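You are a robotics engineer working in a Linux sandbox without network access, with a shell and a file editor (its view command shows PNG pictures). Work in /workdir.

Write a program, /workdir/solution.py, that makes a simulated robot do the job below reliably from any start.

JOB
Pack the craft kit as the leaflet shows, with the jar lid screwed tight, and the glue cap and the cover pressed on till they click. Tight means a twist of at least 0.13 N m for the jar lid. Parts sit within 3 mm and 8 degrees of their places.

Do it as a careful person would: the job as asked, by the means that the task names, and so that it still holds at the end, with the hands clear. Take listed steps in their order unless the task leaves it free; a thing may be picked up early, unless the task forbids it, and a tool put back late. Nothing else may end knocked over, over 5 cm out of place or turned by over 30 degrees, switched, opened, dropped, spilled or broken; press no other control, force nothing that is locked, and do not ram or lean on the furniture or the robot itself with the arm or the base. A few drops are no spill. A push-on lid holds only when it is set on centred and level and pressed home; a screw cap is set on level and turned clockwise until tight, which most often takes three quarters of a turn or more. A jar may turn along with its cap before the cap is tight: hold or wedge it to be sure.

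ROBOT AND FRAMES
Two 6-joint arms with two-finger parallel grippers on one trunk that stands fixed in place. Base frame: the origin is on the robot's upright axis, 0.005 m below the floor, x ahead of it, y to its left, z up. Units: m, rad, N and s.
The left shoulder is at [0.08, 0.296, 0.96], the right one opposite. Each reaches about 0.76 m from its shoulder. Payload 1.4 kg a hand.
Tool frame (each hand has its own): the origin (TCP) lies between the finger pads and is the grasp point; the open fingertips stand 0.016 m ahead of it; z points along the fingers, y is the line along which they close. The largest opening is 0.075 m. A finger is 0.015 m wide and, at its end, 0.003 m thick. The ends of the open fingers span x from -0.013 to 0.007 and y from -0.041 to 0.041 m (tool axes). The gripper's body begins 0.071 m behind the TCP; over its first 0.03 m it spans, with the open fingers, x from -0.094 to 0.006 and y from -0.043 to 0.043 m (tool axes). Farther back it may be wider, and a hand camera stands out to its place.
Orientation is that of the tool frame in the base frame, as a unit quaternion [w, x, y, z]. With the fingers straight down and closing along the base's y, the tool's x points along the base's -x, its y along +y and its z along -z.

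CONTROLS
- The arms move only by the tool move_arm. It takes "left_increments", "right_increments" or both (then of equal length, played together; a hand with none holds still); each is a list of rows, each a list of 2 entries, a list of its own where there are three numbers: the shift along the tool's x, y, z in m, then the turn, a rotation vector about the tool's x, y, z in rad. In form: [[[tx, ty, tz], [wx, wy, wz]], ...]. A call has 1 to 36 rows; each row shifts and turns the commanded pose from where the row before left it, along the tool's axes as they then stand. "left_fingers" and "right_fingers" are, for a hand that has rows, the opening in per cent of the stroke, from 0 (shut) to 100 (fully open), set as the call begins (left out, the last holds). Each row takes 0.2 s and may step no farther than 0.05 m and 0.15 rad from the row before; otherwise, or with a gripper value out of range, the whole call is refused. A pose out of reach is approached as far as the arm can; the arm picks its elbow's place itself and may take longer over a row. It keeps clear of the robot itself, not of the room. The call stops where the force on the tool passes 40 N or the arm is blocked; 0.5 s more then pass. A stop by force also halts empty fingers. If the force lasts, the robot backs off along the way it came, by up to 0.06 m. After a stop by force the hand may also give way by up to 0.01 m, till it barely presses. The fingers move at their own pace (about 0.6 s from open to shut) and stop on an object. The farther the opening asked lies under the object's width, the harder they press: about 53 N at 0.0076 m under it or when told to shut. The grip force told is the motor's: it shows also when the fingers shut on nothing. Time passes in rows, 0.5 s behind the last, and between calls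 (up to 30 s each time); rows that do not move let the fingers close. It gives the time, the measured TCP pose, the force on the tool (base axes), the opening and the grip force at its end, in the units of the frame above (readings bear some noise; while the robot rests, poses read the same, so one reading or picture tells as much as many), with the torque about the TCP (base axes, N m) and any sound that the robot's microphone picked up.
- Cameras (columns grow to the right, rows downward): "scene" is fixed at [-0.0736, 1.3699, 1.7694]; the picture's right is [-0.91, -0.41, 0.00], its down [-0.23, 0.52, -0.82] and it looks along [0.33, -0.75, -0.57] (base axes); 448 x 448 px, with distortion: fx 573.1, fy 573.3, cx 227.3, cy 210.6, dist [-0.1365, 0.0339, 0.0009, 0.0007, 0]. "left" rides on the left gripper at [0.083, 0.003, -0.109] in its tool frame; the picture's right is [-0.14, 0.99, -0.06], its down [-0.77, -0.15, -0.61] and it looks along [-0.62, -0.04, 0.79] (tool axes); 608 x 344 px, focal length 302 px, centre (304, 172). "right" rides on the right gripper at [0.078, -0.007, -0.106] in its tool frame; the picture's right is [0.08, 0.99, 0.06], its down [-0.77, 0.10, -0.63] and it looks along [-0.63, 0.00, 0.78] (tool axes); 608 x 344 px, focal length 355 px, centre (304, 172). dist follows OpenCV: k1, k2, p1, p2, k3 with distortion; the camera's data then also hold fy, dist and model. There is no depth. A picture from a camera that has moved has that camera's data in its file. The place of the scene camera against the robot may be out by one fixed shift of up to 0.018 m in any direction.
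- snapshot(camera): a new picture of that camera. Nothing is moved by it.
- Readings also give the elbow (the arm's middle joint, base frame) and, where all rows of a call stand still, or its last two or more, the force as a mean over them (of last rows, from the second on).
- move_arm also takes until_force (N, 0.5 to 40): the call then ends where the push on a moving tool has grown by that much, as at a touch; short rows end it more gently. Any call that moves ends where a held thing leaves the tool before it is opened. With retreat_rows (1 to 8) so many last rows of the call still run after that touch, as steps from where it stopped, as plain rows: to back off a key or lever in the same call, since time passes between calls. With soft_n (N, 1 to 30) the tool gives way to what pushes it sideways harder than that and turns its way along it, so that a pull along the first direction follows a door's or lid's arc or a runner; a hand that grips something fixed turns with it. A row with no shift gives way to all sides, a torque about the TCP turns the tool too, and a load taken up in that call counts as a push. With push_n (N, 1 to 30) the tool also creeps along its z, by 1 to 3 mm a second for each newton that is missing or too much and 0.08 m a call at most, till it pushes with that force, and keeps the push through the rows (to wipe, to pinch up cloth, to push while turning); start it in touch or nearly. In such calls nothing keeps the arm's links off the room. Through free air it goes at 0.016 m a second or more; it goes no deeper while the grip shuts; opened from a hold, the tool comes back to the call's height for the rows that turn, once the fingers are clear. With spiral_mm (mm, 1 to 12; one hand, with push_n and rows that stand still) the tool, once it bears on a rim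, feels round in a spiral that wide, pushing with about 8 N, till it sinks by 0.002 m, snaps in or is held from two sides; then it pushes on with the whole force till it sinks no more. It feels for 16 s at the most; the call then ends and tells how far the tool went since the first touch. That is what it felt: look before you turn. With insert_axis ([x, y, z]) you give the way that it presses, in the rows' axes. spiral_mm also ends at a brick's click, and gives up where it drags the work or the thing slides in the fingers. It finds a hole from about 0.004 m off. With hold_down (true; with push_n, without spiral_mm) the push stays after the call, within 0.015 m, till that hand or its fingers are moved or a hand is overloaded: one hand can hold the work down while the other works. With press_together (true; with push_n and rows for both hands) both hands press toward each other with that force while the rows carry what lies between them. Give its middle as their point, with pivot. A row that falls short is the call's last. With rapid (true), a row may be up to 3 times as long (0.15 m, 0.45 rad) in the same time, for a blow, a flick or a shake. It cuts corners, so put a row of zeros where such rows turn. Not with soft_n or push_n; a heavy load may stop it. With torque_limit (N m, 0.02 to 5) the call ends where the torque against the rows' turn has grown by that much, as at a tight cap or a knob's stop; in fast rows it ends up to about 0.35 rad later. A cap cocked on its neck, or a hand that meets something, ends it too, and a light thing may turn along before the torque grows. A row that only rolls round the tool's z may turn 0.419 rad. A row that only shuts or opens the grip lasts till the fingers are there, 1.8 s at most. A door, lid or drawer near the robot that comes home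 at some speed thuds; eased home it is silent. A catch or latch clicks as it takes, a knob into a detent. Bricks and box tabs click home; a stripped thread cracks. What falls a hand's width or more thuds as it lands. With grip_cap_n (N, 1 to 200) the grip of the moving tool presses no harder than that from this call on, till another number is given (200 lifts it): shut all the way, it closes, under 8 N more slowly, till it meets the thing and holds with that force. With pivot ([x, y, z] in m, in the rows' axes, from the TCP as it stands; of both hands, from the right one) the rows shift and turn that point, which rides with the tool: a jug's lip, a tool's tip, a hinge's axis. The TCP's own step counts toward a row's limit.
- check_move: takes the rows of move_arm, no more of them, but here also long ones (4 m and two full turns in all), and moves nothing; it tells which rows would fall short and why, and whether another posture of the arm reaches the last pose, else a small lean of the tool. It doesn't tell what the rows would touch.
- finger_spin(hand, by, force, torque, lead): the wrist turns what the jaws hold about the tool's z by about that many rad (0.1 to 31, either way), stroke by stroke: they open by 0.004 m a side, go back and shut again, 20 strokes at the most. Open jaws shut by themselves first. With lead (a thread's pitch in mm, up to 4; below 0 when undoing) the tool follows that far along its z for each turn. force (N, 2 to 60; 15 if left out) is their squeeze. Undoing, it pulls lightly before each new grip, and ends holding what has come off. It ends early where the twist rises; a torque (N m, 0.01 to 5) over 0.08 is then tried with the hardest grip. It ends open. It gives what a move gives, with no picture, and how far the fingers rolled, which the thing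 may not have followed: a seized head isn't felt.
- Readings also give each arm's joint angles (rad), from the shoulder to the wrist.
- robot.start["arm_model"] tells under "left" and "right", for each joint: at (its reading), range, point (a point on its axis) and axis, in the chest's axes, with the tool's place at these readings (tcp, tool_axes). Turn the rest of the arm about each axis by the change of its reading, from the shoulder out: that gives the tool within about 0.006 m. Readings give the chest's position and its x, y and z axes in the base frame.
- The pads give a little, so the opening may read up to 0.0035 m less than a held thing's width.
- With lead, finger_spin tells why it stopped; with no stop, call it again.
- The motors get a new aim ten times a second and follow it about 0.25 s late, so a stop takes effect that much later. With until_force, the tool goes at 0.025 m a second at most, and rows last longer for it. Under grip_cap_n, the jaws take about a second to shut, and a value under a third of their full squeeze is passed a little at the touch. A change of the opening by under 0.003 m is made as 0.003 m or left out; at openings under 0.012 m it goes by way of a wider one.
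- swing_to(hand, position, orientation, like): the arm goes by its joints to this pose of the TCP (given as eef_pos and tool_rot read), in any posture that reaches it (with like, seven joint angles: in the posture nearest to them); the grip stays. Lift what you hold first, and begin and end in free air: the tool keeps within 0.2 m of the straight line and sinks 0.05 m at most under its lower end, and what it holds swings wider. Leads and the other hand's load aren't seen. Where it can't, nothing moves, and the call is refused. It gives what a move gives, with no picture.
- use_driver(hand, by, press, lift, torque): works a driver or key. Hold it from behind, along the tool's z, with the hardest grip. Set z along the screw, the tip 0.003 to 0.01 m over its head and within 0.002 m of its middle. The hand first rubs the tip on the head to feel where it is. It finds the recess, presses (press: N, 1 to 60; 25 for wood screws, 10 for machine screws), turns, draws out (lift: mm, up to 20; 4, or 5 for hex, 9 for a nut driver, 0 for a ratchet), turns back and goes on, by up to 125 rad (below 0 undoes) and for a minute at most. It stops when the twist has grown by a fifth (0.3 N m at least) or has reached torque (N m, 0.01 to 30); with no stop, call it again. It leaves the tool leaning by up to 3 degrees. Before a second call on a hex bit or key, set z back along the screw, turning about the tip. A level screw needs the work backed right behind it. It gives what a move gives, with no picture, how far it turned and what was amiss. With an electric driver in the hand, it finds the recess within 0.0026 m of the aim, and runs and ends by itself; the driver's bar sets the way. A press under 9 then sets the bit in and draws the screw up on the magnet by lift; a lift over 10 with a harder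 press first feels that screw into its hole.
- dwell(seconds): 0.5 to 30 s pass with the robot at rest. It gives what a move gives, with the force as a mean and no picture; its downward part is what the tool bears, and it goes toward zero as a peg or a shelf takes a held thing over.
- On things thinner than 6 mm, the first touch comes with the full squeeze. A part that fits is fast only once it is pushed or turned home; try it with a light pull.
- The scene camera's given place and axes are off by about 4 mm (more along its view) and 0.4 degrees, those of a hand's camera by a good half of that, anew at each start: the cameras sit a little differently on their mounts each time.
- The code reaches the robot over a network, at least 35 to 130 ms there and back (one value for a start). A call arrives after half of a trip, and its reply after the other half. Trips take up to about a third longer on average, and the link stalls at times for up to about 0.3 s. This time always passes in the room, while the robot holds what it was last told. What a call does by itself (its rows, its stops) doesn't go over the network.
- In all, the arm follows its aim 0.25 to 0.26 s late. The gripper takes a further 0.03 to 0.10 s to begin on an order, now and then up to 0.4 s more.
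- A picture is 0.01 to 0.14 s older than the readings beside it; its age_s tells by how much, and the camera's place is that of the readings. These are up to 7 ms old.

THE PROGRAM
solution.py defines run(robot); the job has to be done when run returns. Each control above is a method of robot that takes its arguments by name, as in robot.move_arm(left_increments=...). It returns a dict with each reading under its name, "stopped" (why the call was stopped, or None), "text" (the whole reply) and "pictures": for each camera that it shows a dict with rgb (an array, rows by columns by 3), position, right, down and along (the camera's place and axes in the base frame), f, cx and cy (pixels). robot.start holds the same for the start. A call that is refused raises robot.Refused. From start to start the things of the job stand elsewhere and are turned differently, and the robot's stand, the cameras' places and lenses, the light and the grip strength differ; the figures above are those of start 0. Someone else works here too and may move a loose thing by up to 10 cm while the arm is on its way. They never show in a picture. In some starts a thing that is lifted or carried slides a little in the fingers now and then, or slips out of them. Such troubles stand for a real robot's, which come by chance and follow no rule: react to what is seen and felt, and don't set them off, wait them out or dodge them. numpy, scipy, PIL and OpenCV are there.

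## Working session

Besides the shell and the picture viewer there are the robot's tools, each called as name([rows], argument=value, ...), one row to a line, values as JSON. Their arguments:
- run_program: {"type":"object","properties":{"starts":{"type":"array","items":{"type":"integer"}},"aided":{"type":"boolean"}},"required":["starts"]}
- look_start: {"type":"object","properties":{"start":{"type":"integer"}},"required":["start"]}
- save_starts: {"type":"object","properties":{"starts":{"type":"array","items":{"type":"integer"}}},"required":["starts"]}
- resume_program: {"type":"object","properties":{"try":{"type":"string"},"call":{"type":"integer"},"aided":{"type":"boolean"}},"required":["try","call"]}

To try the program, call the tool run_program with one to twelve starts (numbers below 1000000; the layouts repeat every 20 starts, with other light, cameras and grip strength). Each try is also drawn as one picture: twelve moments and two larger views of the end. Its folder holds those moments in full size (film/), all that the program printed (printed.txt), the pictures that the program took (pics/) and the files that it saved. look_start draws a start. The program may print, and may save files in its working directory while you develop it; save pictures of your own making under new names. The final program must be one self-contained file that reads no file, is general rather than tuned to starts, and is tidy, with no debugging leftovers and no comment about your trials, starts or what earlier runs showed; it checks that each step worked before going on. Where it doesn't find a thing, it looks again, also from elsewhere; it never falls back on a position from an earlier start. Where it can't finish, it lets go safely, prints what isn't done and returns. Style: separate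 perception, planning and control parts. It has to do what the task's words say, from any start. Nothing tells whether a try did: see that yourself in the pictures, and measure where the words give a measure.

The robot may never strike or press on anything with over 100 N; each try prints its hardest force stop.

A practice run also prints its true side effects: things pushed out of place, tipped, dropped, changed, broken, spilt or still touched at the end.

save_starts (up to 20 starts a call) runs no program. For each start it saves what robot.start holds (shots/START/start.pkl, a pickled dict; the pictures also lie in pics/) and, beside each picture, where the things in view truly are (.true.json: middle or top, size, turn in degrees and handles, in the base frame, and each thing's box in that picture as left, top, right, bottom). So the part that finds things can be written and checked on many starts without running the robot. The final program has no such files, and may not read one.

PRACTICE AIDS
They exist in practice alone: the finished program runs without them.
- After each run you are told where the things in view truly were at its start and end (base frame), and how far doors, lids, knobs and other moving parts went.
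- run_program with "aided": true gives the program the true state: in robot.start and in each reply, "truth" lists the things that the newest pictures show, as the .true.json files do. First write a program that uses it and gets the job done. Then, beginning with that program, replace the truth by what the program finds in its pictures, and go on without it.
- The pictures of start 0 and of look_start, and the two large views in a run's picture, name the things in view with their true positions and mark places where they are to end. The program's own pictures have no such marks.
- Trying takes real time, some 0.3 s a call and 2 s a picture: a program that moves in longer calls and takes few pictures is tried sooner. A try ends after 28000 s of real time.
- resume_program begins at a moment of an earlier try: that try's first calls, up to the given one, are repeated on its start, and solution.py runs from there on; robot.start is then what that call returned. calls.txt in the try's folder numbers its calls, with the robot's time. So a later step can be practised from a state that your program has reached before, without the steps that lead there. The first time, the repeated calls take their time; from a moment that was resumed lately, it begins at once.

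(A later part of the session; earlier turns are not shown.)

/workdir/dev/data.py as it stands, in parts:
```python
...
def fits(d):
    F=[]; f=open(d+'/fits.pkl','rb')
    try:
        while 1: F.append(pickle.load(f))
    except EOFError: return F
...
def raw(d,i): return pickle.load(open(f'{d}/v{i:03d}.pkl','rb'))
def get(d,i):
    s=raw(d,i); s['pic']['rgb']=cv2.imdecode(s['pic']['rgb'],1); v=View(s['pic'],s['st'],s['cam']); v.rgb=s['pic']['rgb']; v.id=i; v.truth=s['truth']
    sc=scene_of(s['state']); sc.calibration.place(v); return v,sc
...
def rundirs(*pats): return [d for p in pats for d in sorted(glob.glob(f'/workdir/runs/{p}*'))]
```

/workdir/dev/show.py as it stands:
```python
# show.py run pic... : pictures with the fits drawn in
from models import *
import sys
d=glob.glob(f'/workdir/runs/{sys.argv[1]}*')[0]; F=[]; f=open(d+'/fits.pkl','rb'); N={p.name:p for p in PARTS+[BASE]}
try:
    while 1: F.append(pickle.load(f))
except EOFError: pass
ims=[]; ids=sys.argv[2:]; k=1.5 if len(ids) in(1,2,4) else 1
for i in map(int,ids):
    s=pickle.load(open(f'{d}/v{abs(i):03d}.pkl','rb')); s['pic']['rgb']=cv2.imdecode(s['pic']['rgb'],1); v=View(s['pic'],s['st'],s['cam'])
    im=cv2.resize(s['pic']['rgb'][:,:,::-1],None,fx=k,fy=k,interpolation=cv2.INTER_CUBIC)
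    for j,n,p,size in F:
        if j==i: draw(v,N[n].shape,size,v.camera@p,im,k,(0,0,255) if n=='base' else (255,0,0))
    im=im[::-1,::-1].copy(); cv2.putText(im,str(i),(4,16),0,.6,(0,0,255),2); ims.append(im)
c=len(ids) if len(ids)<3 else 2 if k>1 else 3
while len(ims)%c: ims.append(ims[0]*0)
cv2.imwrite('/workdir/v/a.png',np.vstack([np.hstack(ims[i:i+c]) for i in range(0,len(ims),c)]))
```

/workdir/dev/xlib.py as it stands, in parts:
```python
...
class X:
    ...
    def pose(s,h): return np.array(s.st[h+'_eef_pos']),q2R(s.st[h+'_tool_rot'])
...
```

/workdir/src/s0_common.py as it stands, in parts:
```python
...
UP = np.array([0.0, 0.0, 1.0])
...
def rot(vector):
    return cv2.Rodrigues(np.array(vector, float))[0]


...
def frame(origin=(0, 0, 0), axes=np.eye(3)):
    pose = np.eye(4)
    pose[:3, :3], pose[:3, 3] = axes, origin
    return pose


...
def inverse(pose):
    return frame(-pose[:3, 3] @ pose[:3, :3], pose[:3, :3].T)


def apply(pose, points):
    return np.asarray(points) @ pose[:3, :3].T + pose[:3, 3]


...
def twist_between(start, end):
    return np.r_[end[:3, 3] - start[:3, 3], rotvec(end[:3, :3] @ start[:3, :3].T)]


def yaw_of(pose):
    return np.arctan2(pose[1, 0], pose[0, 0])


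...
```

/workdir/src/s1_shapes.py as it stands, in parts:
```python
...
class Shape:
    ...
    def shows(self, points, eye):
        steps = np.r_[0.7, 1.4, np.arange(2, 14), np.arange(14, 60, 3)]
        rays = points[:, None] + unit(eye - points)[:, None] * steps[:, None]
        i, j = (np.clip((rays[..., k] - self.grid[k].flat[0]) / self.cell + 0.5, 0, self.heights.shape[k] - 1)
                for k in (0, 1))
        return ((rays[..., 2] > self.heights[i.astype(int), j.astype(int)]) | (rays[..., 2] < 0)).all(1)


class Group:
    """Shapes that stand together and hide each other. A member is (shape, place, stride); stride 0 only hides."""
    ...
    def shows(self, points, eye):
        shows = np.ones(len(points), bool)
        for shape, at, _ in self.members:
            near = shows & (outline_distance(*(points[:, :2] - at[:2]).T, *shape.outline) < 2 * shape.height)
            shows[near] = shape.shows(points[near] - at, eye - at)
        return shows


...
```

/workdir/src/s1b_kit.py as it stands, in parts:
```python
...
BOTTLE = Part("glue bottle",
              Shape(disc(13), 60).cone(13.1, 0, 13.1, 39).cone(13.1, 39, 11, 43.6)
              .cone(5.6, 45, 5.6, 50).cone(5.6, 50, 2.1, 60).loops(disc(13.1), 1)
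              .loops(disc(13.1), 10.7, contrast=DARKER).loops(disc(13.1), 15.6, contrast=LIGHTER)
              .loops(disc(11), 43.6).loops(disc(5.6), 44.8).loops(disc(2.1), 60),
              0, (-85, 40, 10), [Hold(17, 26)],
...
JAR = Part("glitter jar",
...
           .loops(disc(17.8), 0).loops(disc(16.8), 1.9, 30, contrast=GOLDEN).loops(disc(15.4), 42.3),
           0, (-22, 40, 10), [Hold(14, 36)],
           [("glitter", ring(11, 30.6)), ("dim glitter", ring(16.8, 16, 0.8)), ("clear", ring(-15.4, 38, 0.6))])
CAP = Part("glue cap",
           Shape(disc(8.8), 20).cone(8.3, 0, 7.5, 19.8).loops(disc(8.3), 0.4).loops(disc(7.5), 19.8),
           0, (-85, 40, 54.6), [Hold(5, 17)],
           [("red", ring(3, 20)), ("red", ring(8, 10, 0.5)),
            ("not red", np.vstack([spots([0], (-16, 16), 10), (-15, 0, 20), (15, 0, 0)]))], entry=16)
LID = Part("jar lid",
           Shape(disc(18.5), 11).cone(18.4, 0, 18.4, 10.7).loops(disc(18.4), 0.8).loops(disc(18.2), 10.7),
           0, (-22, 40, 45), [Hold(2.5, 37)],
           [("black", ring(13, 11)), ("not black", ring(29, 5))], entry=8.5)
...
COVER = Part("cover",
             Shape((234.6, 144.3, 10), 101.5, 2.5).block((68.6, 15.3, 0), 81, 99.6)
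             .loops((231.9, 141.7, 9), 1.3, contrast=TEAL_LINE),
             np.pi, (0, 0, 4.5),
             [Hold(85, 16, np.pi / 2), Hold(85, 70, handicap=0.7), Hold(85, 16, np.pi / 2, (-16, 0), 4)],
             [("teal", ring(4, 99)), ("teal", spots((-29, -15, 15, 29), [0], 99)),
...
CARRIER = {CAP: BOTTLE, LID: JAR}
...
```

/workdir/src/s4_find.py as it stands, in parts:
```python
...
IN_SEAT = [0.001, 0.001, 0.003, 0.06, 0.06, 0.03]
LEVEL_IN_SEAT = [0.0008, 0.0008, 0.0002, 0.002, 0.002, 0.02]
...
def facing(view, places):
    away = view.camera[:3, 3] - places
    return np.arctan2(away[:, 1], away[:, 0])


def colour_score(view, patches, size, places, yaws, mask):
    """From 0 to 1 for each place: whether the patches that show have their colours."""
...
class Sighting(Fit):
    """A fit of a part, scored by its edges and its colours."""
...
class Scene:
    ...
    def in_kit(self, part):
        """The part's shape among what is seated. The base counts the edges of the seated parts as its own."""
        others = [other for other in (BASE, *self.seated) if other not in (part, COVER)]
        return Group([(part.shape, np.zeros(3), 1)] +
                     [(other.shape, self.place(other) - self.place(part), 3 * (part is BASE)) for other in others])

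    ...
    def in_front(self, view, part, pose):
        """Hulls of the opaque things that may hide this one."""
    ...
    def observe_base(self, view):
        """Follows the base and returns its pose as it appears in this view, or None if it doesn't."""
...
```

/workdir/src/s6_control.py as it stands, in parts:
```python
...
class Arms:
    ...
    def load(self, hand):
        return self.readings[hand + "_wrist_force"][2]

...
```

```bash
cd /workdir/src; cat s1b_kit.py; cat ../dev/t_seat.py; cat ../dev/summ
```

```text
def ring(radius, z, arc=None):
    """Points round the axis; with arc, only that many rad to each side of the x axis."""
    angles = np.linspace(-arc, arc, 4) if arc else np.arange(8) * np.pi / 4
    return np.c_[radius * np.cos(angles), radius * np.sin(angles), z + 0 * angles]


def spots(xs, ys, z):
    return np.array([(x, y, z) for x in xs for y in ys], float)


class Hold(NamedTuple):
    """A place to grip: the fingertips' height, the width, the direction across it (None: any), a handicap."""

    height: float
    width: float
    across: float | None = 0.0
    at: tuple = (0, 0)
    handicap: float = 0.0
    room: float = 16


class Part:
    """A kind of thing in the kit.

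    period: the turn after which it looks the same (0 if round). seat: its place in the base.
    patches: (colour, points) that tell it from the others; a round part's x axis faces the camera.
    squeeze: the grip force for it. entry: how far over its seat it begins to engage.
    """

    def __init__(self, name, shape, period, seat, holds, patches, squeeze=25, entry=7):
        self.name, self.shape, self.period, self.holds, self.patches = name, shape, period, holds, patches
        self.seat, self.squeeze, self.entry = np.array(seat, float), squeeze, entry


def turned_like(part, pose, model):
    """Of the poses in which the part looks the same, the one nearest to the model."""
    turn = yaw_of(inverse(pose) @ model)
    return pose @ upright(0, 0, 0, turn - wrap(turn, part.period) if part.period else turn)


def chalk(colour, x):
    shape = Shape((15, 66, 0), 15).block((15, 65.9, 0), 0.65, 14.6)
    for y in (-12.3, 12.3):
        shape.lines((-7.55, y, 1), (-7.55, y, 15.1), (7.55, y, 15.1), (7.55, y, 1))
    return Part(colour + " chalk", shape, np.pi, (x, -26, 10),
                [Hold(8.3, 15), Hold(8.3, 66, np.pi / 2, handicap=0.6), Hold(7.5, 15, at=(0, 20), handicap=2)],
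                [("black", ring(4, 15)), (colour, spots((-3, 3), (18, 28), 15)),
                 (colour, spots((-3, 3), (-18, -28), 15)), ("not black", ring(24, 7))])


CHALKS = [chalk(colour, -92 + 33 * i) for i, colour in enumerate(("orange", "yellow", "grey", "pink"))]
STAMP = Part("stamp",
             Shape((30, 30, 0), 27).block((29.9, 29.9, 0), 4.4, 26.7)
             .loops(disc(5.66), 27.5, contrast=DARKER).loops(disc(10.13), 27.5, contrast=DARK_LINE),
             np.pi / 2, (45, -40, 10), [Hold(10.5, 30)],
             [("ink", ring(1.5, 27)), ("wood", ring(12, 27))])
SPOOL = Part("spool",
             Shape(disc(17), 42).cone(16.1, 4, 16.1, 38, contrast=REDDER).cone(17, 38, 17, 41.6)
             .loops(disc(17), 0.1, 41.8).loops(disc(16.1), 4.2, contrast=REDDER)
             .loops(disc(17), 37.9, contrast=LESS_RED).loops(disc(5), 41.6, contrast=DARKER),
             0, (40, 41, 17), [Hold(16, 34)],
             [("yarn", ring(16, 22, 0.8)), ("pale wood", ring(11, 42)), ("not black", ring(16, 22, 0.8))], entry=24)
ROLL = Part("sticker roll",
            Shape(disc(21), 20).cone(20.9, 0, 20.9, 19.9).loops(disc(20.9), 0.1, 19.9).pocket(disc(12.3), 1, 19.4),
            0, (84, -1, 17), [Hold(4.5, 42)],
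            [("white", ring(16.5, 20)), ("shade", ring(4, 20))], entry=12)
BOTTLE = Part("glue bottle",
              Shape(disc(13), 60).cone(13.1, 0, 13.1, 39).cone(13.1, 39, 11, 43.6)
              .cone(5.6, 45, 5.6, 50).cone(5.6, 50, 2.1, 60).loops(disc(13.1), 1)
              .loops(disc(13.1), 10.7, contrast=DARKER).loops(disc(13.1), 15.6, contrast=LIGHTER)
              .loops(disc(11), 43.6).loops(disc(5.6), 44.8).loops(disc(2.1), 60),
              0, (-85, 40, 10), [Hold(17, 26)],
              [("blue", ring(13, 13, 0.8)), ("label", ring(13, 37, 0.8)), ("white", ring(8, 45))], squeeze=18)
JAR = Part("glitter jar",
           Shape(disc(18), 43).cone(17.9, 0, 17.9, 32, opaque=False).cone(16.8, 2, 16.8, 30, contrast=GOLDEN)
           .loops(disc(17.8), 0).loops(disc(16.8), 1.9, 30, contrast=GOLDEN).loops(disc(15.4), 42.3),
           0, (-22, 40, 10), [Hold(14, 36)],
           [("glitter", ring(11, 30.6)), ("dim glitter", ring(16.8, 16, 0.8)), ("clear", ring(-15.4, 38, 0.6))])
CAP = Part("glue cap",
           Shape(disc(8.8), 20).cone(8.3, 0, 7.5, 19.8).loops(disc(8.3), 0.4).loops(disc(7.5), 19.8),
           0, (-85, 40, 54.6), [Hold(5, 17)],
           [("red", ring(3, 20)), ("red", ring(8, 10, 0.5)),
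            ("not red", np.vstack([spots([0], (-16, 16), 10), (-15, 0, 20), (15, 0, 0)]))], entry=16)
LID = Part("jar lid",
           Shape(disc(18.5), 11).cone(18.4, 0, 18.4, 10.7).loops(disc(18.4), 0.8).loops(disc(18.2), 10.7),
           0, (-22, 40, 45), [Hold(2.5, 37)],
           [("black", ring(13, 11)), ("not black", ring(29, 5))], entry=8.5)
HANDLE = Shape((70, 16, 0), 101.5).block((68.6, 15.3, 0), 81, 99.6)
COVER = Part("cover",
             Shape((234.6, 144.3, 10), 101.5, 2.5).block((68.6, 15.3, 0), 81, 99.6)
             .loops((231.9, 141.7, 9), 1.3, contrast=TEAL_LINE),
             np.pi, (0, 0, 4.5),
             [Hold(85, 16, np.pi / 2), Hold(85, 70, handicap=0.7), Hold(85, 16, np.pi / 2, (-16, 0), 4)],
             [("teal", ring(4, 99)), ("teal", spots((-29, -15, 15, 29), [0], 99)),
              ("not teal", spots((-50, 0, 50), (-30, 30), 92))], squeeze=45, entry=12.5)
CARRIER = {CAP: BOTTLE, LID: JAR}
FASTENED = [CAP, LID, COVER]
PARTS = CHALKS + [STAMP, SPOOL, ROLL, BOTTLE, JAR] + FASTENED


def base_shape():
    shape = Shape((240, 150, 12.5), 41, 3).block((240, 150, 12.5), 0, 4.5).block((226.4, 136.2, 6.5), 4.5, 17)
    for part in CHALKS + [STAMP, BOTTLE, JAR]:
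        shape.pocket(part.shape.outline + [1.6, 1.6, 0 if part.period else 0.8], 10, 15.8, part.seat[:2])
    for part in CHALKS:
        shape.loops((12.2, 56.4, 0), 10, at=part.seat[:2])
    for part, radius, top in ((SPOOL, 3.8, 40), (ROLL, 11.3, 28.2)):
        shape.cone(radius, 17, radius, top, part.seat[:2]).loops(disc(radius), 17, top, at=part.seat[:2])
    return shape


BASE = Part("base", base_shape(), 2 * np.pi, (0, 0, 0),
            [Hold(20, 22.6, None, (84, -1))] + [Hold(11.5, 16.4, 0, (x, -26), 0.2, 13) for x in (-9.5, -75.5)], [], 45)
BY_THE_ROLL = Hold(21.5, 42, None, (84, -1))  # for the base, once the roll covers its hub
FINGERTIP = [(-26.8, 0, -10), (-6.6, 0, 16), (5.3, 0, 16), (5.3, 2.7, 16), (5.3, 7.8, -12)]

# Colours as (middle, spread) of the tones that View.tones gives.
TABLE_TONE = (0.07, -0.18, 5.0)
PALETTE = {
    "teal": ((-0.75, 0.12, -0.33), (0.19, 0.16, 0.35)), "black": ((-0.03, 0.14, -1.1), (0.08, 0.13, 0.23)),
    "orange": ((0.55, -0.3, -0.26), (0.11, 0.19, 0.25)), "yellow": ((0.08, -0.78, -0.13), (0.09, 0.22, 0.25)),
    "grey": ((-0.08, 0.22, -0.2), (0.05, 0.08, 0.2)), "pink": ((0.5, 0.45, -0.11), (0.13, 0.13, 0.22)),
    "ink": ((0.02, 0.0, -1.0), (0.12, 0.18, 0.24)), "wood": ((0.11, -0.15, -0.12), (0.06, 0.1, 0.18)),
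    "yarn": ((0.65, -0.17, -0.56), (0.12, 0.23, 0.35)), "pale wood": ((0.11, -0.11, -0.03), (0.06, 0.1, 0.2)),
    "white": ((-0.06, 0.14, 0.18), (0.04, 0.07, 0.18)), "shade": ((-0.04, 0.08, -1.05), (0.08, 0.13, 0.38)),
    "blue": ((-0.1, 0.3, -0.85), (0.15, 0.2, 0.33)), "label": ((-0.02, 0.05, -0.02), (0.05, 0.09, 0.27)),
    "red": ((0.83, -0.06, -0.77), (0.18, 0.32, 0.4)), "clear": ((-0.03, 0.1, 0.09), (0.04, 0.06, 0.17)),
    "glitter": ((0.04, -0.1, -0.09), (0.045, 0.085, 0.17)), "dim glitter": ((0.05, -0.07, -0.39), (0.045, 0.09, 0.25)),
}


# observe_seated on full and on empty seats
from data import *
import sys
np.set_printoptions(suppress=True,precision=2,linewidth=200)
R=collections.defaultdict(list)
for d in rundirs(*sys.argv[1:]):
    B={f[0]:f for f in fits(d) if f[1]=='base'}
    for i in list(B)[::3]:
        if raw(d,i)['state']['held']: continue
        v,sc=get(d,i); base=sc.observe_base(v)
        if base is None or COVER in sc.seated: continue
        for p in PARTS[:-1]:
            if p in CARRIER.values() and p in sc.seated and {BOTTLE:CAP,JAR:LID}[p] in sc.seated: continue
            if p in CARRIER and CARRIER[p] not in sc.seated: continue
            was=dict(sc.seated); r=sc.observe_seated(v,p,base); sc.seated=was
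            if r is None: continue
            seat=base@frame(p.seat*sc.size); s=Sighting(v,p,sc.size,seat,IN_SEAT,sc.in_front(v,p,seat),12,group=sc.in_kit(p))
            R[p.name.split()[-1],p in was].append((r,s.quality,s.colours,s.score))
            f=Sighting(v,p,sc.size,seat,LEVEL_IN_SEAT,sc.in_front(v,p,seat),group=sc.in_kit(p))
            if (p in was)!=r: print('%.2f %.2f'%(f.quality,f.score),d[-12:],i,p.name,p in was,r,np.array([s.quality,s.colours,s.share,s.count]),twist_between(seat,s.pose)*([1000]*3+[57]*3))
pickle.dump(R,open(f'/tmp/seat{sys.argv[1]}.pkl','wb'))
for k in sorted(R):
    r=np.array(R[k],float); print(k,len(r),'yes %.2f'%r[:,0].mean(),'q',np.percentile(r[:,1],[0,10,50,90,100]),'c',np.percentile(r[:,2],[0,10,50,90,100]),'s',np.percentile(r[:,3],[0,10,50,90,100]))
#!/bin/bash
# summ RUN: one block per start
for d in /workdir/runs/$1_start*; do echo "== $(basename $d) moves $(grep -c ^MOVE $d/log.txt) gauges $(grep -c gauge $d/log.txt) sunk $(grep -c gaugeS $d/log.txt)"; grep -nE "SETB|CRASH|END|DOUBT|!#" $d/log.txt | grep -vE "torque grew|heard: snap" | cut -c1-${W:-230}; done
```

```bash
cd /workdir/dev; python show.py 028_start112 -124 -125 -127 -128; time python t_seat.py 028 2>&1 | tail -70
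```

```text
0.56 0.16 028_start104 119 glitter jar True False [  0.59   0.02   0.7  157.  ] [-0.69  1.56  1.06 -0.17  0.12  0.  ]
0.33 0.21 028_start104 119 jar lid False True [ 0.51  0.24  0.55 70.  ] [-2.24 -0.34 -3.39  4.18  2.3   0.  ]
0.57 0.11 028_start112 124 glitter jar True False [  0.58   0.     1.   230.  ] [-1.54 -0.44  0.74 -0.02  0.21  0.  ]
0.73 0.72 028_start112 127 yellow chalk True False [  0.85   0.97   1.   230.  ] [-0.35 -1.05  1.07 -5.43  1.96  0.17]
0.61 0.21 028_start112 127 glitter jar True False [  0.62   0.03   0.97 228.  ] [-0.08 -0.72 -0.25 -0.78 -1.27  0.  ]
0.76 0.63 028_start113 164 grey chalk True False [ 0.85  0.53  0.49 81.  ] [ 0.01 -0.61 -3.69  0.41  0.09 -0.6 ]
0.73 0.61 028_start113 177 grey chalk True False [ 0.8   0.56  0.45 97.  ] [-0.04  1.45 -3.63 -0.58  0.19 -0.19]
0.39 0.07 028_start116 110 stamp True False [ 0.6  0.   0.6 89. ] [ 1.93  1.3  -8.7   3.86  4.92 -1.08]
('bottle', False) 19 yes 0.00 q [0.23 0.3  0.34 0.39 0.43] c [0.   0.   0.   0.02 0.04] s [0.01 0.01 0.03 0.11 0.14]
('bottle', True) 15 yes 1.00 q [0.69 0.71 0.75 0.79 0.79] c [0.01 0.03 0.12 0.66 0.86] s [0.2  0.24 0.41 0.65 0.73]
('cap', False) 14 yes 0.00 q [0.35 0.36 0.44 0.54 0.65] c [0.   0.   0.   0.01 0.02] s [0.04 0.04 0.05 0.12 0.17]
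('cap', True) 21 yes 1.00 q [0.65 0.66 0.75 0.81 0.85] c [0.12 0.14 0.93 0.96 0.96] s [0.35 0.37 0.72 0.76 0.83]
('chalk', False) 60 yes 0.00 q [0.52 0.56 0.61 0.68 0.7 ] c [0.   0.   0.   0.02 0.06] s [0.02 0.04 0.08 0.19 0.24]
('chalk', True) 194 yes 0.98 q [0.59 0.74 0.8  0.86 0.94] c [0.01 0.31 0.67 0.96 0.97] s [0.19 0.53 0.71 0.81 0.92]
('jar', False) 20 yes 0.00 q [0.18 0.21 0.3  0.55 0.55] c [0.   0.   0.   0.01 0.02] s [0.   0.01 0.04 0.15 0.17]
('jar', True) 7 yes 0.57 q [0.58 0.59 0.61 0.65 0.67] c [0.   0.01 0.05 0.7  0.88] s [0.12 0.15 0.26 0.58 0.59]
('lid', False) 7 yes 0.14 q [0.5  0.5  0.58 0.65 0.7 ] c [0.03 0.03 0.05 0.2  0.24] s [0.19 0.19 0.29 0.33 0.33]
('lid', True) 38 yes 1.00 q [0.74 0.75 0.8  0.84 0.86] c [0.11 0.2  0.81 0.92 0.95] s [0.39 0.47 0.73 0.8  0.84]
('roll', False) 22 yes 0.00 q [0.19 0.21 0.27 0.33 0.36] c [0.   0.   0.   0.01 0.02] s [0.01 0.01 0.02 0.07 0.09]
('roll', True) 41 yes 1.00 q [0.79 0.81 0.85 0.88 0.92] c [0.01 0.01 0.04 0.6  0.97] s [0.19 0.2  0.35 0.72 0.82]
('spool', False) 19 yes 0.00 q [0.11 0.13 0.19 0.27 0.34] c [0.   0.   0.01 0.01 0.02] s [0.02 0.03 0.04 0.05 0.07]
('spool', True) 49 yes 1.00 q [0.59 0.63 0.66 0.71 0.75] c [0.04 0.24 0.57 0.94 0.97] s [0.25 0.43 0.55 0.67 0.72]
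('stamp', False) 24 yes 0.00 q [0.2  0.24 0.31 0.38 0.49] c [0.   0.   0.   0.   0.02] s [0.01 0.02 0.02 0.04 0.15]
('stamp', True) 37 yes 0.97 q [0.6  0.69 0.8  0.87 0.89] c [0.   0.04 0.93 0.98 0.99] s [0.04 0.27 0.79 0.86 0.88]
real	1m38.041s
user	1m35.327s
sys	0m0.443s
```

View /workdir/v/a.png

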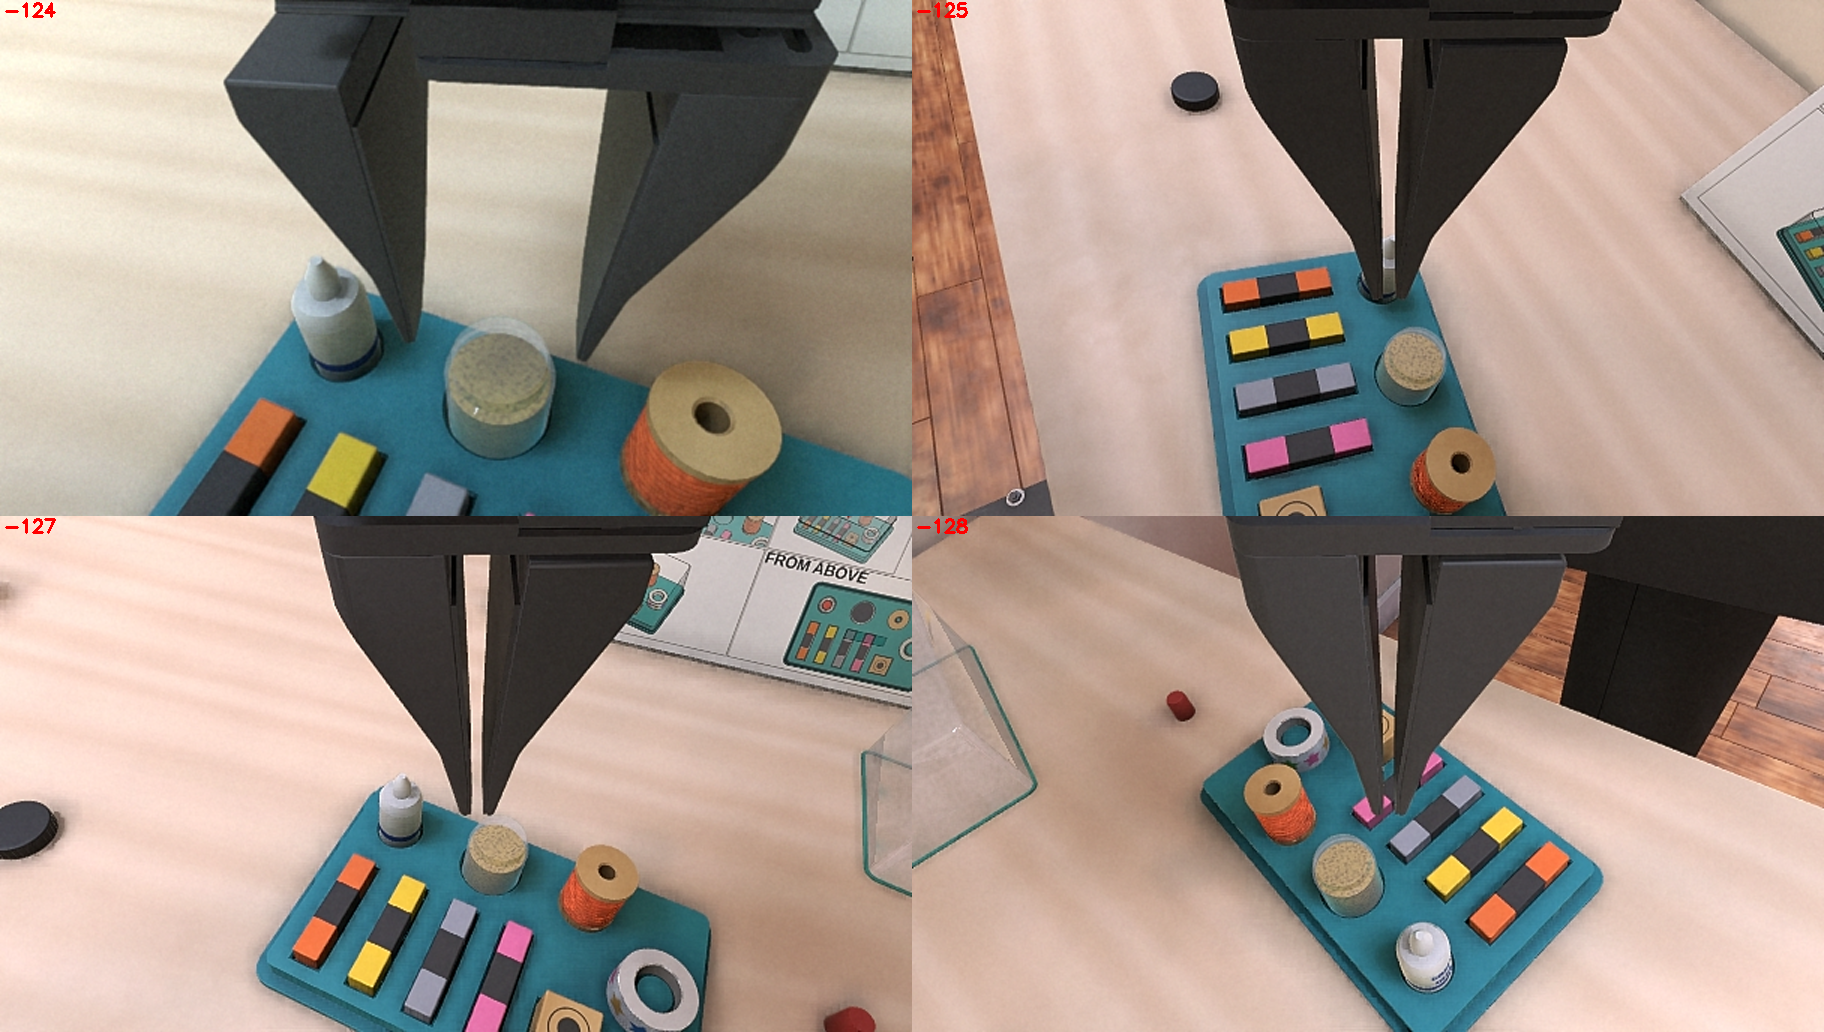

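```bash
cd /workdir/src; cat s2_track.py s1_shapes.py
```

```text
# ======================================================================================
# Perception
# ======================================================================================


class View:
    """A picture of a hand camera, with the arm's readings at that moment."""

    FINGER = [(6, 0, 16), (-6, 0, 16), (6, 2, 16), (7, 9, -14), (8, 28, -55), (8, 28, -70), (-72, 0, -62)]
    PALM = list(itertools.product((8, -94), (-66, 66), (-62, -90)))

    def __init__(self, picture, readings, hand):
        reading = tool_reading(readings, hand)
        self.hand, self.joints, self.opening = hand, backward(hand, reading), readings[hand + "_opening"]
        self.focal, self.centre = picture["f"], np.array([picture["cx"], picture["cy"]]) - 0.5
        u, _, v = np.linalg.svd(np.array([picture["right"], picture["down"], picture["along"]]).T)
        self.given_mount = inverse(reading) @ frame(picture["position"], u @ v)
        self.image = cv2.GaussianBlur(np.asarray(picture["rgb"], np.float32), (0, 0), 0.6)
        self.place(reading, self.given_mount)

    def place(self, tool, mount):
        """Sets where the tool and the camera truly are, and masks the gripper out."""
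        self.tool, self.camera = tool, tool @ mount
        self.free = np.ones(self.image.shape[:2], np.uint8)
        finger = np.array(self.FINGER) * MM + [0, self.opening / 2, 0]
        for side in (-1, 1):
            self.blank(self.free, apply(tool, finger[[0, 1, 2, 3, 6]] * [1, side, 1]), 4)
            self.blank(self.free, apply(tool, finger[[1, 3, 4, 5, 6]] * [1, side, 1]), 5)
        self.blank(self.free, apply(tool, np.array(self.PALM) * MM), 12)

    def pixels(self, points):
        local = (points - self.camera[:3, 3]) @ self.camera[:3, :3]
        return local[..., :2] * (self.focal / np.maximum(local[..., 2:], 0.002)) + self.centre

    def blank(self, mask, points, margin):
        polygon = cv2.convexHull(np.clip(self.pixels(points), -2e4, 2e4).round().astype(np.int32))
        cv2.fillConvexPoly(mask, polygon, 0)
        cv2.polylines(mask, [polygon], True, 0, 2 * margin)

    def mask_without(self, hulls):
        mask = self.free.copy()
        for hull in hulls:
            self.blank(mask, hull, 3)
        return mask

    def within(self, pixels, mask):
        height, width = mask.shape
        x, y = pixels[..., 0] + 0.5, pixels[..., 1] + 0.5
        inside = (x > 4) & (x < width - 4) & (y > 4) & (y < height - 4)
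        return inside & (mask[(y * inside).astype(int), (x * inside).astype(int)] > 0)

    def edge_pixels(self, points, tangents):
        pixels = self.pixels(points)
        along = unit(self.pixels(points + 1e-4 * tangents) - pixels)
        return pixels, along[..., ::-1] * [1, -1]

    def nearest_edges(self, pixels, normals, contrasts, spread):
        """For each pixel: the offset of the likeliest edge along its normal, and a weight."""
        reach = max(2.5, np.ceil(2.5 * spread)) + 3
        offsets = np.arange(-reach, reach + 0.1, 0.5)
        line = pixels[:, None] + offsets[:, None] * normals[:, None]
        own = sum(sample(self.image, line + k * normals[:, None, ::-1] * [1, -1]) for k in (-0.7, 0.7)) / 2
        profile, count = own.copy(), np.ones(len(own))
        for k in (-2, -1, 1, 2):
            alike = (norm(np.roll(pixels, k, 0) - pixels) < 9) & ((np.roll(normals, k, 0) * normals).sum(1) > 0.8)
            profile[alike] += np.roll(own, k, 0)[alike]
            count += alike
        profile /= count[:, None, None]
        tinted = np.einsum("npc,nc->np", profile, contrasts[:, :3])
        slope = np.select([contrasts[:, 3:] > 0, contrasts.any(1, keepdims=True)],
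                          [tinted[:, 6:-6] - np.maximum(tinted[:, :-12], tinted[:, 12:]),
                           tinted[:, 7:-5] - tinted[:, 5:-7]], norm(profile[:, 7:-5] - profile[:, 5:-7]))
        before, here, after, offsets = slope[:, :-2], np.maximum(slope[:, 1:-1], 0), slope[:, 2:], offsets[7:-7]
        score = here / (here + 5) * np.exp(-0.5 * (offsets / spread) ** 2) * ((here >= before) & (here > after))
        best = np.arange(len(pixels)), score.argmax(1)
        curve = np.minimum(before[best] - 2 * here[best] + after[best], -1e-6)
        return offsets[best[1]] + np.clip(0.25 * (before[best] - after[best]) / curve, -0.5, 0.5), score[best]

    def edge_field(self):
        """Edge strength and direction per pixel, as a vector of the doubled angle."""
        gx, gy = cv2.Sobel(self.image, -1, 1, 0) / 8, cv2.Sobel(self.image, -1, 0, 1) / 8
        xx, xy, yy = (np.einsum("ijc,ijc->ij", a, b) for a, b in ((gx, gx), (gx, gy), (gy, gy)))
        return cv2.GaussianBlur(np.dstack([xx - yy, 2 * xy]) * (self.free / (xx + yy + 16))[..., None], (0, 0), 1.5)

    def tones(self):
        """Per pixel: log red over green, log blue over green and log brightness, less those of the table."""
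        logs = np.log(self.image + 8)
        tones = np.dstack([logs[..., 0] - logs[..., 1], logs[..., 2] - logs[..., 1], np.log(self.image.mean(2) + 8)])
        table = tones[(self.free > 0) & (np.abs(tones - TABLE_TONE) < [0.16, 0.28, 0.55]).all(2)][::7]
        return tones - np.median(np.vstack([table, [TABLE_TONE] * 300]), 0).astype(np.float32)

    def likeness(self, colour, pixels):
        """From 0 to 1: how well the pixels match a colour of the palette, or with "not", fail to."""
        middle, spread = PALETTE[colour.removeprefix("not ")]
        match = 1 / (1 + (np.square((sample(self.tones, pixels) - middle) / spread).sum(-1) / 7) ** 3)
        return 1 - match if colour.startswith("not ") else match


def sample(image, pixels):
    """Bilinear samples at an array of pixels."""
    count = pixels.size // 2
    grid = np.zeros((count // 256 + 1, 256, 2), np.float32)
    grid.reshape(-1, 2)[:count] = pixels.reshape(-1, 2)
    values = cv2.remap(image, grid, None, cv2.INTER_LINEAR, borderMode=cv2.BORDER_REPLICATE)
    return values.reshape(-1, *image.shape[2:])[:count].reshape(pixels.shape[:-1] + image.shape[2:])


def doubled(normals):
    return np.stack([normals[..., 0] ** 2 - normals[..., 1] ** 2, 2 * normals[..., 0] * normals[..., 1]], -1)


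class Fit:
    """Fits a shape's edges to a picture, starting from a guess.

    leeway holds the standard deviations of the guess: three shifts and three turns along the given axes.
    """

    def __init__(self, view, shape, size, guess, leeway, hidden_by=(), search=0, spread=3, axes=np.eye(3)):
        self.view, self.shape, self.size, self.guess = view, shape, size, guess
        self.stiffness = np.kron(np.eye(2), axes) @ np.diag(1 / np.square(leeway)) @ np.kron(np.eye(2), axes.T)
        self.mask = view.mask_without(hidden_by)
        self.pose, self.quality, self.count, self.share = guess, 0.0, 0, 0.0
        self.covariance = np.linalg.inv(self.stiffness)
        for start in [guess] + (self._seeds(search) if search else []):
            self._refine(start, spread)

    def departure(self):
        """By how many pixels the edges found lie off those of the guess."""
        rows = self._rows(self.pose, self._edges(self.pose)[0])[2]
        return np.sqrt(np.mean(np.square(rows @ twist_between(self.pose, self.guess))))

    def _edges(self, pose):
        marks = self.shape.edges(apply(inverse(pose), self.view.camera[:3, 3]) / self.size)
        keep = self.view.within(self.view.pixels(apply(pose, marks[:, :3] * self.size)), self.mask)
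        return marks[keep], keep.sum() / max(len(keep), 1)

    def _rows(self, pose, marks):
        """Pixels and normals of the edges, and how a twist of the shape moves them along the normals."""
        view, points = self.view, apply(pose, marks[:, :3] * self.size)
        pixels, normals = view.edge_pixels(points, marks[:, 3:6] @ pose[:3, :3].T)
        depth = (points - view.camera[:3, 3]) @ view.camera[:3, 2:3]
        push = np.c_[normals * view.focal, -(normals * (pixels - view.centre)).sum(1)] / depth @ view.camera[:3, :3].T
        return pixels, normals, np.c_[push, np.cross(points - pose[:3, 3], push)]

    def _seeds(self, search):
        """Poses near the guess at which the edges, slid over the picture, match best."""
        marks, found = self._edges(self.guess)[0], []
        if len(marks) < 12:
            return []
        marks = marks[::len(marks) // 200 + 1]
        steps = np.arange(-search, search + 1, 2.0)
        slides = np.stack(np.meshgrid(steps, steps), -1).reshape(-1, 2)
        turn_step = 4 / max(np.abs(self._rows(self.guess, marks)[2][:, 5]).max(), 1e-6)
        turn_count = min(int(2 / np.sqrt(self.stiffness[5, 5]) / turn_step), 4)
        for k in range(-turn_count, turn_count + 1):
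            pose = nudged(self.guess, np.r_[0, 0, 0, UP * k * turn_step])
            pixels, normals, rows = self._rows(pose, marks)
            score = np.einsum("spk,pk->s", sample(self.view.edge_field, pixels + slides[:, None]), doubled(normals))
            grid = score.reshape(len(steps), -1)
            solver = np.linalg.solve(rows.T @ rows + 4 * self.stiffness, rows.T)
            found += [(score[i], pose, solver @ (normals @ slides[i]))
                      for i in np.flatnonzero((grid == cv2.dilate(grid, np.ones((3, 3)))) & (grid > 0.6 * grid.max()))]
        return [nudged(pose, twist) for _, pose, twist in sorted(found, key=lambda f: -f[0])[:3]]

    def _refine(self, pose, spread):
        for spreads in ((spread, spread, 2, 2), (1.5, 1.2, 1, 1, 1)):
            marks, share = self._edges(pose)
            if len(marks) < 12:
                return
            for s in spreads:
                pixels, normals, rows = self._rows(pose, marks)
                offsets, weights = self.view.nearest_edges(pixels, normals, marks[:, 6:], s)
                weighted = rows.T * weights / (s * s * (0.5 + len(marks) / 200))
                covariance = np.linalg.inv(weighted @ rows + self.stiffness)
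                pull = weighted @ offsets + self.stiffness @ twist_between(pose, self.guess)
                pose = nudged(pose, covariance @ pull)
        if weights.sum() / (len(marks) + 15) > self.quality * self.count / (self.count + 15):
            self.pose, self.quality, self.count, self.share = pose, weights.mean(), len(marks), share
            self.covariance = covariance


# ======================================================================================
# The kit (nominal sizes in mm; one common scale is measured at run time)
# ======================================================================================


# How the colour changes toward the inside of an edge (r, g, b), and whether it is a thin line rather than a step.
ANY, DARKER, LIGHTER, DARK_LINE = (0, 0, 0, 0), (-0.6, -0.6, -0.5, 0), (0.6, 0.6, 0.5, 0), (-0.6, -0.6, -0.5, 1)
REDDER, LESS_RED, GOLDEN, TEAL_LINE = (1, -1, -0.5, 0), (-1, 1, 0.5, 0), (0.5, 0, -2, 0), (-2, 1.2, 0.5, 1)


class Shape:
    """Edges of a rigid thing, with a height map that tells which of them it hides itself.

    An outline is (length, width, corner radius). Each row of marks is a point, a tangent and a contrast.
    """

    def __init__(self, outline, height, step=1.5):
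        self.outline, self.height, self.step, self.cell = np.array(outline, float), height, step, step / 6
        self.marks, self.cones = np.zeros((0, 10)), []
        self.grid = np.meshgrid(*(np.arange(-s / 2 - 2, s / 2 + 2, self.cell) for s in outline[:2]),
                                indexing="ij", sparse=True)
        self.heights = np.full((self.grid[0].size, self.grid[1].size), -1e3, np.float32)
        self.rim = self._outline(*outline, min(outline[1] / 5, 12))[0]
        self.hull = np.vstack([self.rim, self.rim + UP * height])

    @staticmethod
    def _outline(length, width, radius, step):
        points, tangents = [], []
        for side, (a, b) in enumerate([(length / 2, width / 2), (width / 2, length / 2)] * 2):
            y = (_spread(2 * (b - radius), step) - 0.5) * 2 * (b - radius)
            t = _spread(radius * np.pi / 2, step) * np.pi / 2
            arc = np.c_[a + radius * (np.cos(t) - 1), b + radius * (np.sin(t) - 1), 0 * t]
            turn = rot(UP * side * np.pi / 2).T
            points += [np.c_[a + 0 * y, y, 0 * y] @ turn, arc @ turn]
            tangents += [np.c_[0 * y, 1 + 0 * y, 0 * y] @ turn, np.c_[-np.sin(t), np.cos(t), 0 * t] @ turn]
        return np.vstack(points), np.vstack(tangents)

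    def _distance(self, outline, at):
        return outline_distance(self.grid[0] - at[0], self.grid[1] - at[1], *outline)

    def lines(self, *corners):
        for a, b in itertools.pairwise(np.array(corners, float)):
            self.marks = np.vstack([self.marks, _line(a, b, _spread(norm(b - a), self.step), ANY)])
        return self

    def loops(self, outline, *levels, at=(0, 0), contrast=ANY):
        points, tangents = self._outline(*outline, self.step)
        for z in levels:
            self.marks = np.vstack([self.marks, np.c_[points + [*at, z], tangents, [contrast] * len(points)]])
        return self

    def block(self, outline, low, high):
        self.heights[(self._distance(outline, (0, 0)) < -self.cell) & (self.heights < high)] = high
        if not outline[2]:
            for x, y in itertools.product((-outline[0] / 2, outline[0] / 2), (-outline[1] / 2, outline[1] / 2)):
                self.lines((x, y, low), (x, y, high))
        return self.loops(outline, low, high)

    def cone(self, r_low, low, r_high, high, at=(0, 0), contrast=ANY, opaque=True):
        self.cones.append((np.array(at, float), r_low, low, r_high, high, contrast))
        depth = -self._distance(disc(r_low), at) - self.cell
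        top = low + (high - low) * np.minimum(depth / max(r_low - r_high, 1e-6), 1)
        self.heights = np.where((depth > 0) & opaque, np.maximum(top, self.heights), self.heights)
        return self

    def pocket(self, outline, floor, rim, at=(0, 0)):
        distance = self._distance(outline, at)
        self.heights = np.where(distance < self.cell, floor - 1, np.minimum(self.heights, rim + distance / 2))
        return self.loops(outline, floor, rim, at=at)

    def edges(self, eye):
        """Marks of the edges and silhouettes that show from this eye point."""
        marks = [self.marks]
        for at, r_low, low, r_high, high, contrast in self.cones:
            away = eye[:2] - at
            cosine = (r_low + (r_high - r_low) * (eye[2] - low) / (high - low)) / (norm(away) + 1e-9)
            for side in (-1, 1) if abs(cosine) < 0.95 else ():
                out = rot(UP * side * np.arccos(cosine))[:2, :2] @ unit(away)
                a, b = (np.r_[at + r_low * out, low], np.r_[at + r_high * out, high])[::side]
                marks.append(_line(a, b, _spread(norm(np.cross(b - a, unit(eye - a))), self.step), contrast))
        marks = np.vstack(marks)
        return marks[self.shows(marks[:, :3], eye)]

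    def shows(self, points, eye):
        steps = np.r_[0.7, 1.4, np.arange(2, 14), np.arange(14, 60, 3)]
        rays = points[:, None] + unit(eye - points)[:, None] * steps[:, None]
        i, j = (np.clip((rays[..., k] - self.grid[k].flat[0]) / self.cell + 0.5, 0, self.heights.shape[k] - 1)
                for k in (0, 1))
        return ((rays[..., 2] > self.heights[i.astype(int), j.astype(int)]) | (rays[..., 2] < 0)).all(1)


class Group:
    """Shapes that stand together and hide each other. A member is (shape, place, stride); stride 0 only hides."""

    def __init__(self, members):
        self.members = members

    def edges(self, eye):
        marks = np.vstack([shape.edges(eye - at)[::stride] + np.r_[at, np.zeros(7)]
                           for shape, at, stride in self.members if stride])
        return marks[self.shows(marks[:, :3], eye)]

    def shows(self, points, eye):
        shows = np.ones(len(points), bool)
        for shape, at, _ in self.members:
            near = shows & (outline_distance(*(points[:, :2] - at[:2]).T, *shape.outline) < 2 * shape.height)
            shows[near] = shape.shows(points[near] - at, eye - at)
        return shows


def _spread(length, step):
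    count = round(length / step)
    return (np.arange(count) + 0.5) / max(count, 1)


def _line(a, b, places, contrast):
    return np.r_[a, unit(b - a), contrast] + places[:, None] * np.r_[b - a, np.zeros(7)]


def disc(radius):
    return 2 * radius, 2 * radius, radius
```

```bash
cd /workdir/dev; cat > t_seat2.py <<'E'
from data import *
import sys
R=[]
for d in rundirs(*sys.argv[1:]):
    B={f[0]:f for f in fits(d) if f[1]=='base'}
    for n,i in enumerate(B):
        st=raw(d,i)['state']
        if st['held']: continue
        v,sc=get(d,i)
        if COVER in sc.seated: continue
        if BOTTLE not in sc.seated and n%3: continue
        base=sc.observe_base(v)
        if base is None: continue
        for p in PARTS[:-1]:
            if p in CARRIER.values() and p in sc.seated and {BOTTLE:CAP,JAR:LID}[p] in sc.seated: continue
            if p in CARRIER and CARRIER[p] not in sc.seated: continue
            if n%3 and p not in (JAR,LID,CAP,BOTTLE): continue
            seat=base@frame(p.seat*sc.size); g=sc.in_kit(p); hb=sc.in_front(v,p,seat)
            s=Sighting(v,p,sc.size,seat,IN_SEAT,hb,12,group=g)
            if s.share<0.4 or s.count<25: continue
            f=Sighting(v,p,sc.size,seat,LEVEL_IN_SEAT,hb,group=g)
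            place, eye = f.pose[None, :3, 3], apply(inverse(f.pose), v.camera[:3, 3]) / sc.size
            turn = rot(UP * (0 if p.period else facing(v, place)[0] - yaw_of(f.pose)))
            nb = Group(g.members[1:])
            cs=[]
            for colour,points in p.patches+[('not teal',p.patches[0][1])]:
                pts=points[nb.shows(points@turn.T,eye)]@(f.pose[:3,:3]@turn).T
                cs.append(colour_score(v,[(colour,pts)],sc.size,place,np.zeros(1),f.mask)[0])
            R.append((d[-12:],i,p.name,p in sc.seated,s.quality,f.quality,s.share,s.count,twist_between(seat,s.pose),cs))
pickle.dump(R,open(f'/tmp/seatB{sys.argv[1]}.pkl','wb'))
E
ls ../runs | cut -c1-3 | sort | uniq -c | tail -8; (python t_seat2.py 028 & python t_seat2.py 027; wait) 2>&1 | tail
```

```text
      1 021
      4 022
      5 023
      6 024
      6 025
      1 026
      1 027
      8 028
```

```bash
cd /workdir/dev; (python t_seat2.py 024 & python t_seat2.py 025; wait) 2>&1 | tail; cat > /tmp/an.py <<'E'
import pickle,numpy as np,collections
np.set_printoptions(suppress=True,precision=2,linewidth=200)
R=sum((pickle.load(open(f'/tmp/seatB{r}.pkl','rb')) for r in ('024','025','027','028')),[])
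G=collections.defaultdict(list)
for r in R: G[r[2].split()[-1],r[3]].append(r)
P=[0,5,25,50,75,95,100]
for k in sorted(G):
    g=G[k]; print(k,len(g),'flushq',np.percentile([r[5] for r in g],P))
    cs=np.array([r[9] for r in g])
    for j in range(cs.shape[1]): print('      ',j,np.percentile(cs[:,j],P))
E
python /tmp/an.py
```

```text
('bottle', False) 55 flushq [0.13 0.16 0.21 0.24 0.27 0.33 0.38]
       0 [0.02 0.02 0.03 0.04 0.06 0.19 0.6 ]
       1 [0.01 0.01 0.02 0.33 0.96 0.99 0.99]
       2 [0.01 0.01 0.03 0.28 0.6  0.78 0.93]
       3 [0.02 0.04 0.14 0.38 0.5  0.7  0.85]
('bottle', True) 68 flushq [0.55 0.59 0.69 0.71 0.74 0.77 0.83]
       0 [0.07 0.11 0.16 0.36 0.82 0.98 0.99]
       1 [0.43 0.53 0.78 0.89 0.98 0.99 0.99]
       2 [0.25 0.4  0.6  0.75 0.88 0.99 0.99]
       3 [0.6  0.75 0.89 0.93 0.96 0.97 0.98]
('cap', False) 61 flushq [0.2  0.23 0.29 0.33 0.36 0.41 0.48]
       0 [0.01 0.01 0.02 0.02 0.03 0.04 0.6 ]
       1 [0.02 0.02 0.03 0.03 0.03 0.04 0.08]
       2 [0.65 0.79 0.97 0.97 0.98 0.99 0.99]
       3 [0.01 0.33 0.76 0.91 0.93 0.95 0.97]
('cap', True) 243 flushq [0.   0.54 0.63 0.69 0.75 0.79 0.88]
       0 [0.26 0.6  0.75 0.98 0.99 1.   1.  ]
       1 [0.24 0.6  0.93 0.98 0.99 0.99 0.99]
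       2 [0.71 0.79 0.97 0.97 0.97 0.98 0.99]
       3 [0.6  0.99 0.99 0.99 0.99 0.99 0.99]
('chalk', False) 165 flushq [0.15 0.24 0.34 0.4  0.5  0.61 0.71]
       0 [0.01 0.01 0.01 0.01 0.03 0.6  0.77]
       1 [0.01 0.01 0.01 0.02 0.26 0.6  0.98]
       2 [0.01 0.01 0.01 0.03 0.34 0.6  0.97]
       3 [0.72 0.87 0.94 0.99 0.99 0.99 0.99]
       4 [0.01 0.01 0.19 0.47 0.85 0.99 0.99]
('chalk', True) 531 flushq [0.49 0.67 0.72 0.76 0.8  0.84 0.94]
       0 [0.22 0.6  0.97 0.99 0.99 1.   1.  ]
       1 [0.02 0.5  0.78 0.96 0.99 0.99 0.99]
       2 [0.17 0.55 0.81 0.96 0.99 0.99 0.99]
       3 [0.17 0.72 0.93 0.99 0.99 0.99 0.99]
       4 [0.6  0.6  0.92 0.94 0.96 0.98 0.99]
('jar', False) 79 flushq [0.14 0.16 0.21 0.25 0.32 0.57 0.6 ]
       0 [0.01 0.01 0.01 0.03 0.71 0.94 0.98]
       1 [0.01 0.01 0.01 0.02 0.03 0.6  0.68]
       2 [0.01 0.01 0.02 0.03 0.6  0.9  0.98]
       3 [0.01 0.02 0.14 0.39 0.93 0.95 0.97]
('jar', True) 36 flushq [0.3  0.32 0.52 0.57 0.6  0.62 0.66]
       0 [0.01 0.01 0.56 0.85 0.94 0.99 0.99]
       1 [0.02 0.02 0.09 0.46 0.82 0.98 0.98]
       2 [0.02 0.02 0.04 0.39 0.92 0.99 0.99]
       3 [0.6  0.92 0.94 0.94 0.95 0.98 0.98]
('lid', False) 36 flushq [0.28 0.3  0.34 0.37 0.46 0.62 0.64]
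       0 [0.01 0.02 0.05 0.06 0.13 0.93 0.97]
       1 [0.67 0.77 0.91 0.95 0.97 0.98 0.99]
       2 [0.67 0.73 0.81 0.89 0.93 0.97 0.97]
('lid', True) 299 flushq [0.3  0.48 0.59 0.68 0.74 0.79 0.87]
       0 [0.07 0.24 0.69 0.87 0.96 0.99 1.  ]
       1 [0.69 0.81 0.88 0.93 0.95 0.97 0.99]
       2 [0.86 0.93 0.96 0.97 0.98 0.98 0.99]
('roll', False) 69 flushq [0.1  0.14 0.17 0.2  0.22 0.24 0.28]
       0 [0.01 0.01 0.01 0.01 0.02 0.12 0.36]
       1 [0.01 0.01 0.01 0.01 0.03 0.6  0.67]
       2 [0.01 0.01 0.02 0.1  0.27 0.49 0.83]
('roll', True) 93 flushq [0.69 0.76 0.8  0.83 0.85 0.88 0.94]
       0 [0.3  0.67 0.88 0.97 0.99 0.99 0.99]
       1 [0.01 0.01 0.01 0.11 0.38 0.84 0.98]
       2 [0.84 0.86 0.89 0.91 0.92 0.93 0.94]
('spool', False) 49 flushq [0.08 0.09 0.12 0.15 0.17 0.2  0.33]
       0 [0.01 0.01 0.01 0.01 0.02 0.03 0.6 ]
       1 [0.01 0.01 0.22 0.48 0.71 0.9  0.96]
       2 [0.6  0.95 0.98 0.99 0.99 0.99 0.99]
       3 [0.01 0.02 0.03 0.09 0.24 0.86 0.93]
('spool', True) 128 flushq [0.56 0.61 0.64 0.66 0.68 0.71 0.75]
       0 [0.27 0.5  0.7  0.92 0.98 0.99 0.99]
       1 [0.05 0.4  0.67 0.82 0.96 0.99 1.  ]
       2 [0.6  0.6  0.99 0.99 0.99 0.99 0.99]
       3 [0.6  0.6  0.99 0.99 0.99 0.99 0.99]
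('stamp', False) 67 flushq [0.14 0.18 0.23 0.26 0.29 0.35 0.47]
       0 [0.01 0.01 0.01 0.01 0.02 0.13 0.6 ]
       1 [0.01 0.01 0.01 0.01 0.01 0.44 0.97]
       2 [0.01 0.01 0.01 0.14 0.5  0.92 0.95]
('stamp', True) 93 flushq [0.39 0.66 0.74 0.79 0.83 0.87 0.91]
       0 [0.02 0.37 0.84 0.98 0.99 0.99 1.  ]
       1 [0.1  0.14 0.93 0.97 0.99 0.99 1.  ]
       2 [0.6  0.6  0.93 0.95 0.96 0.98 0.99]
```

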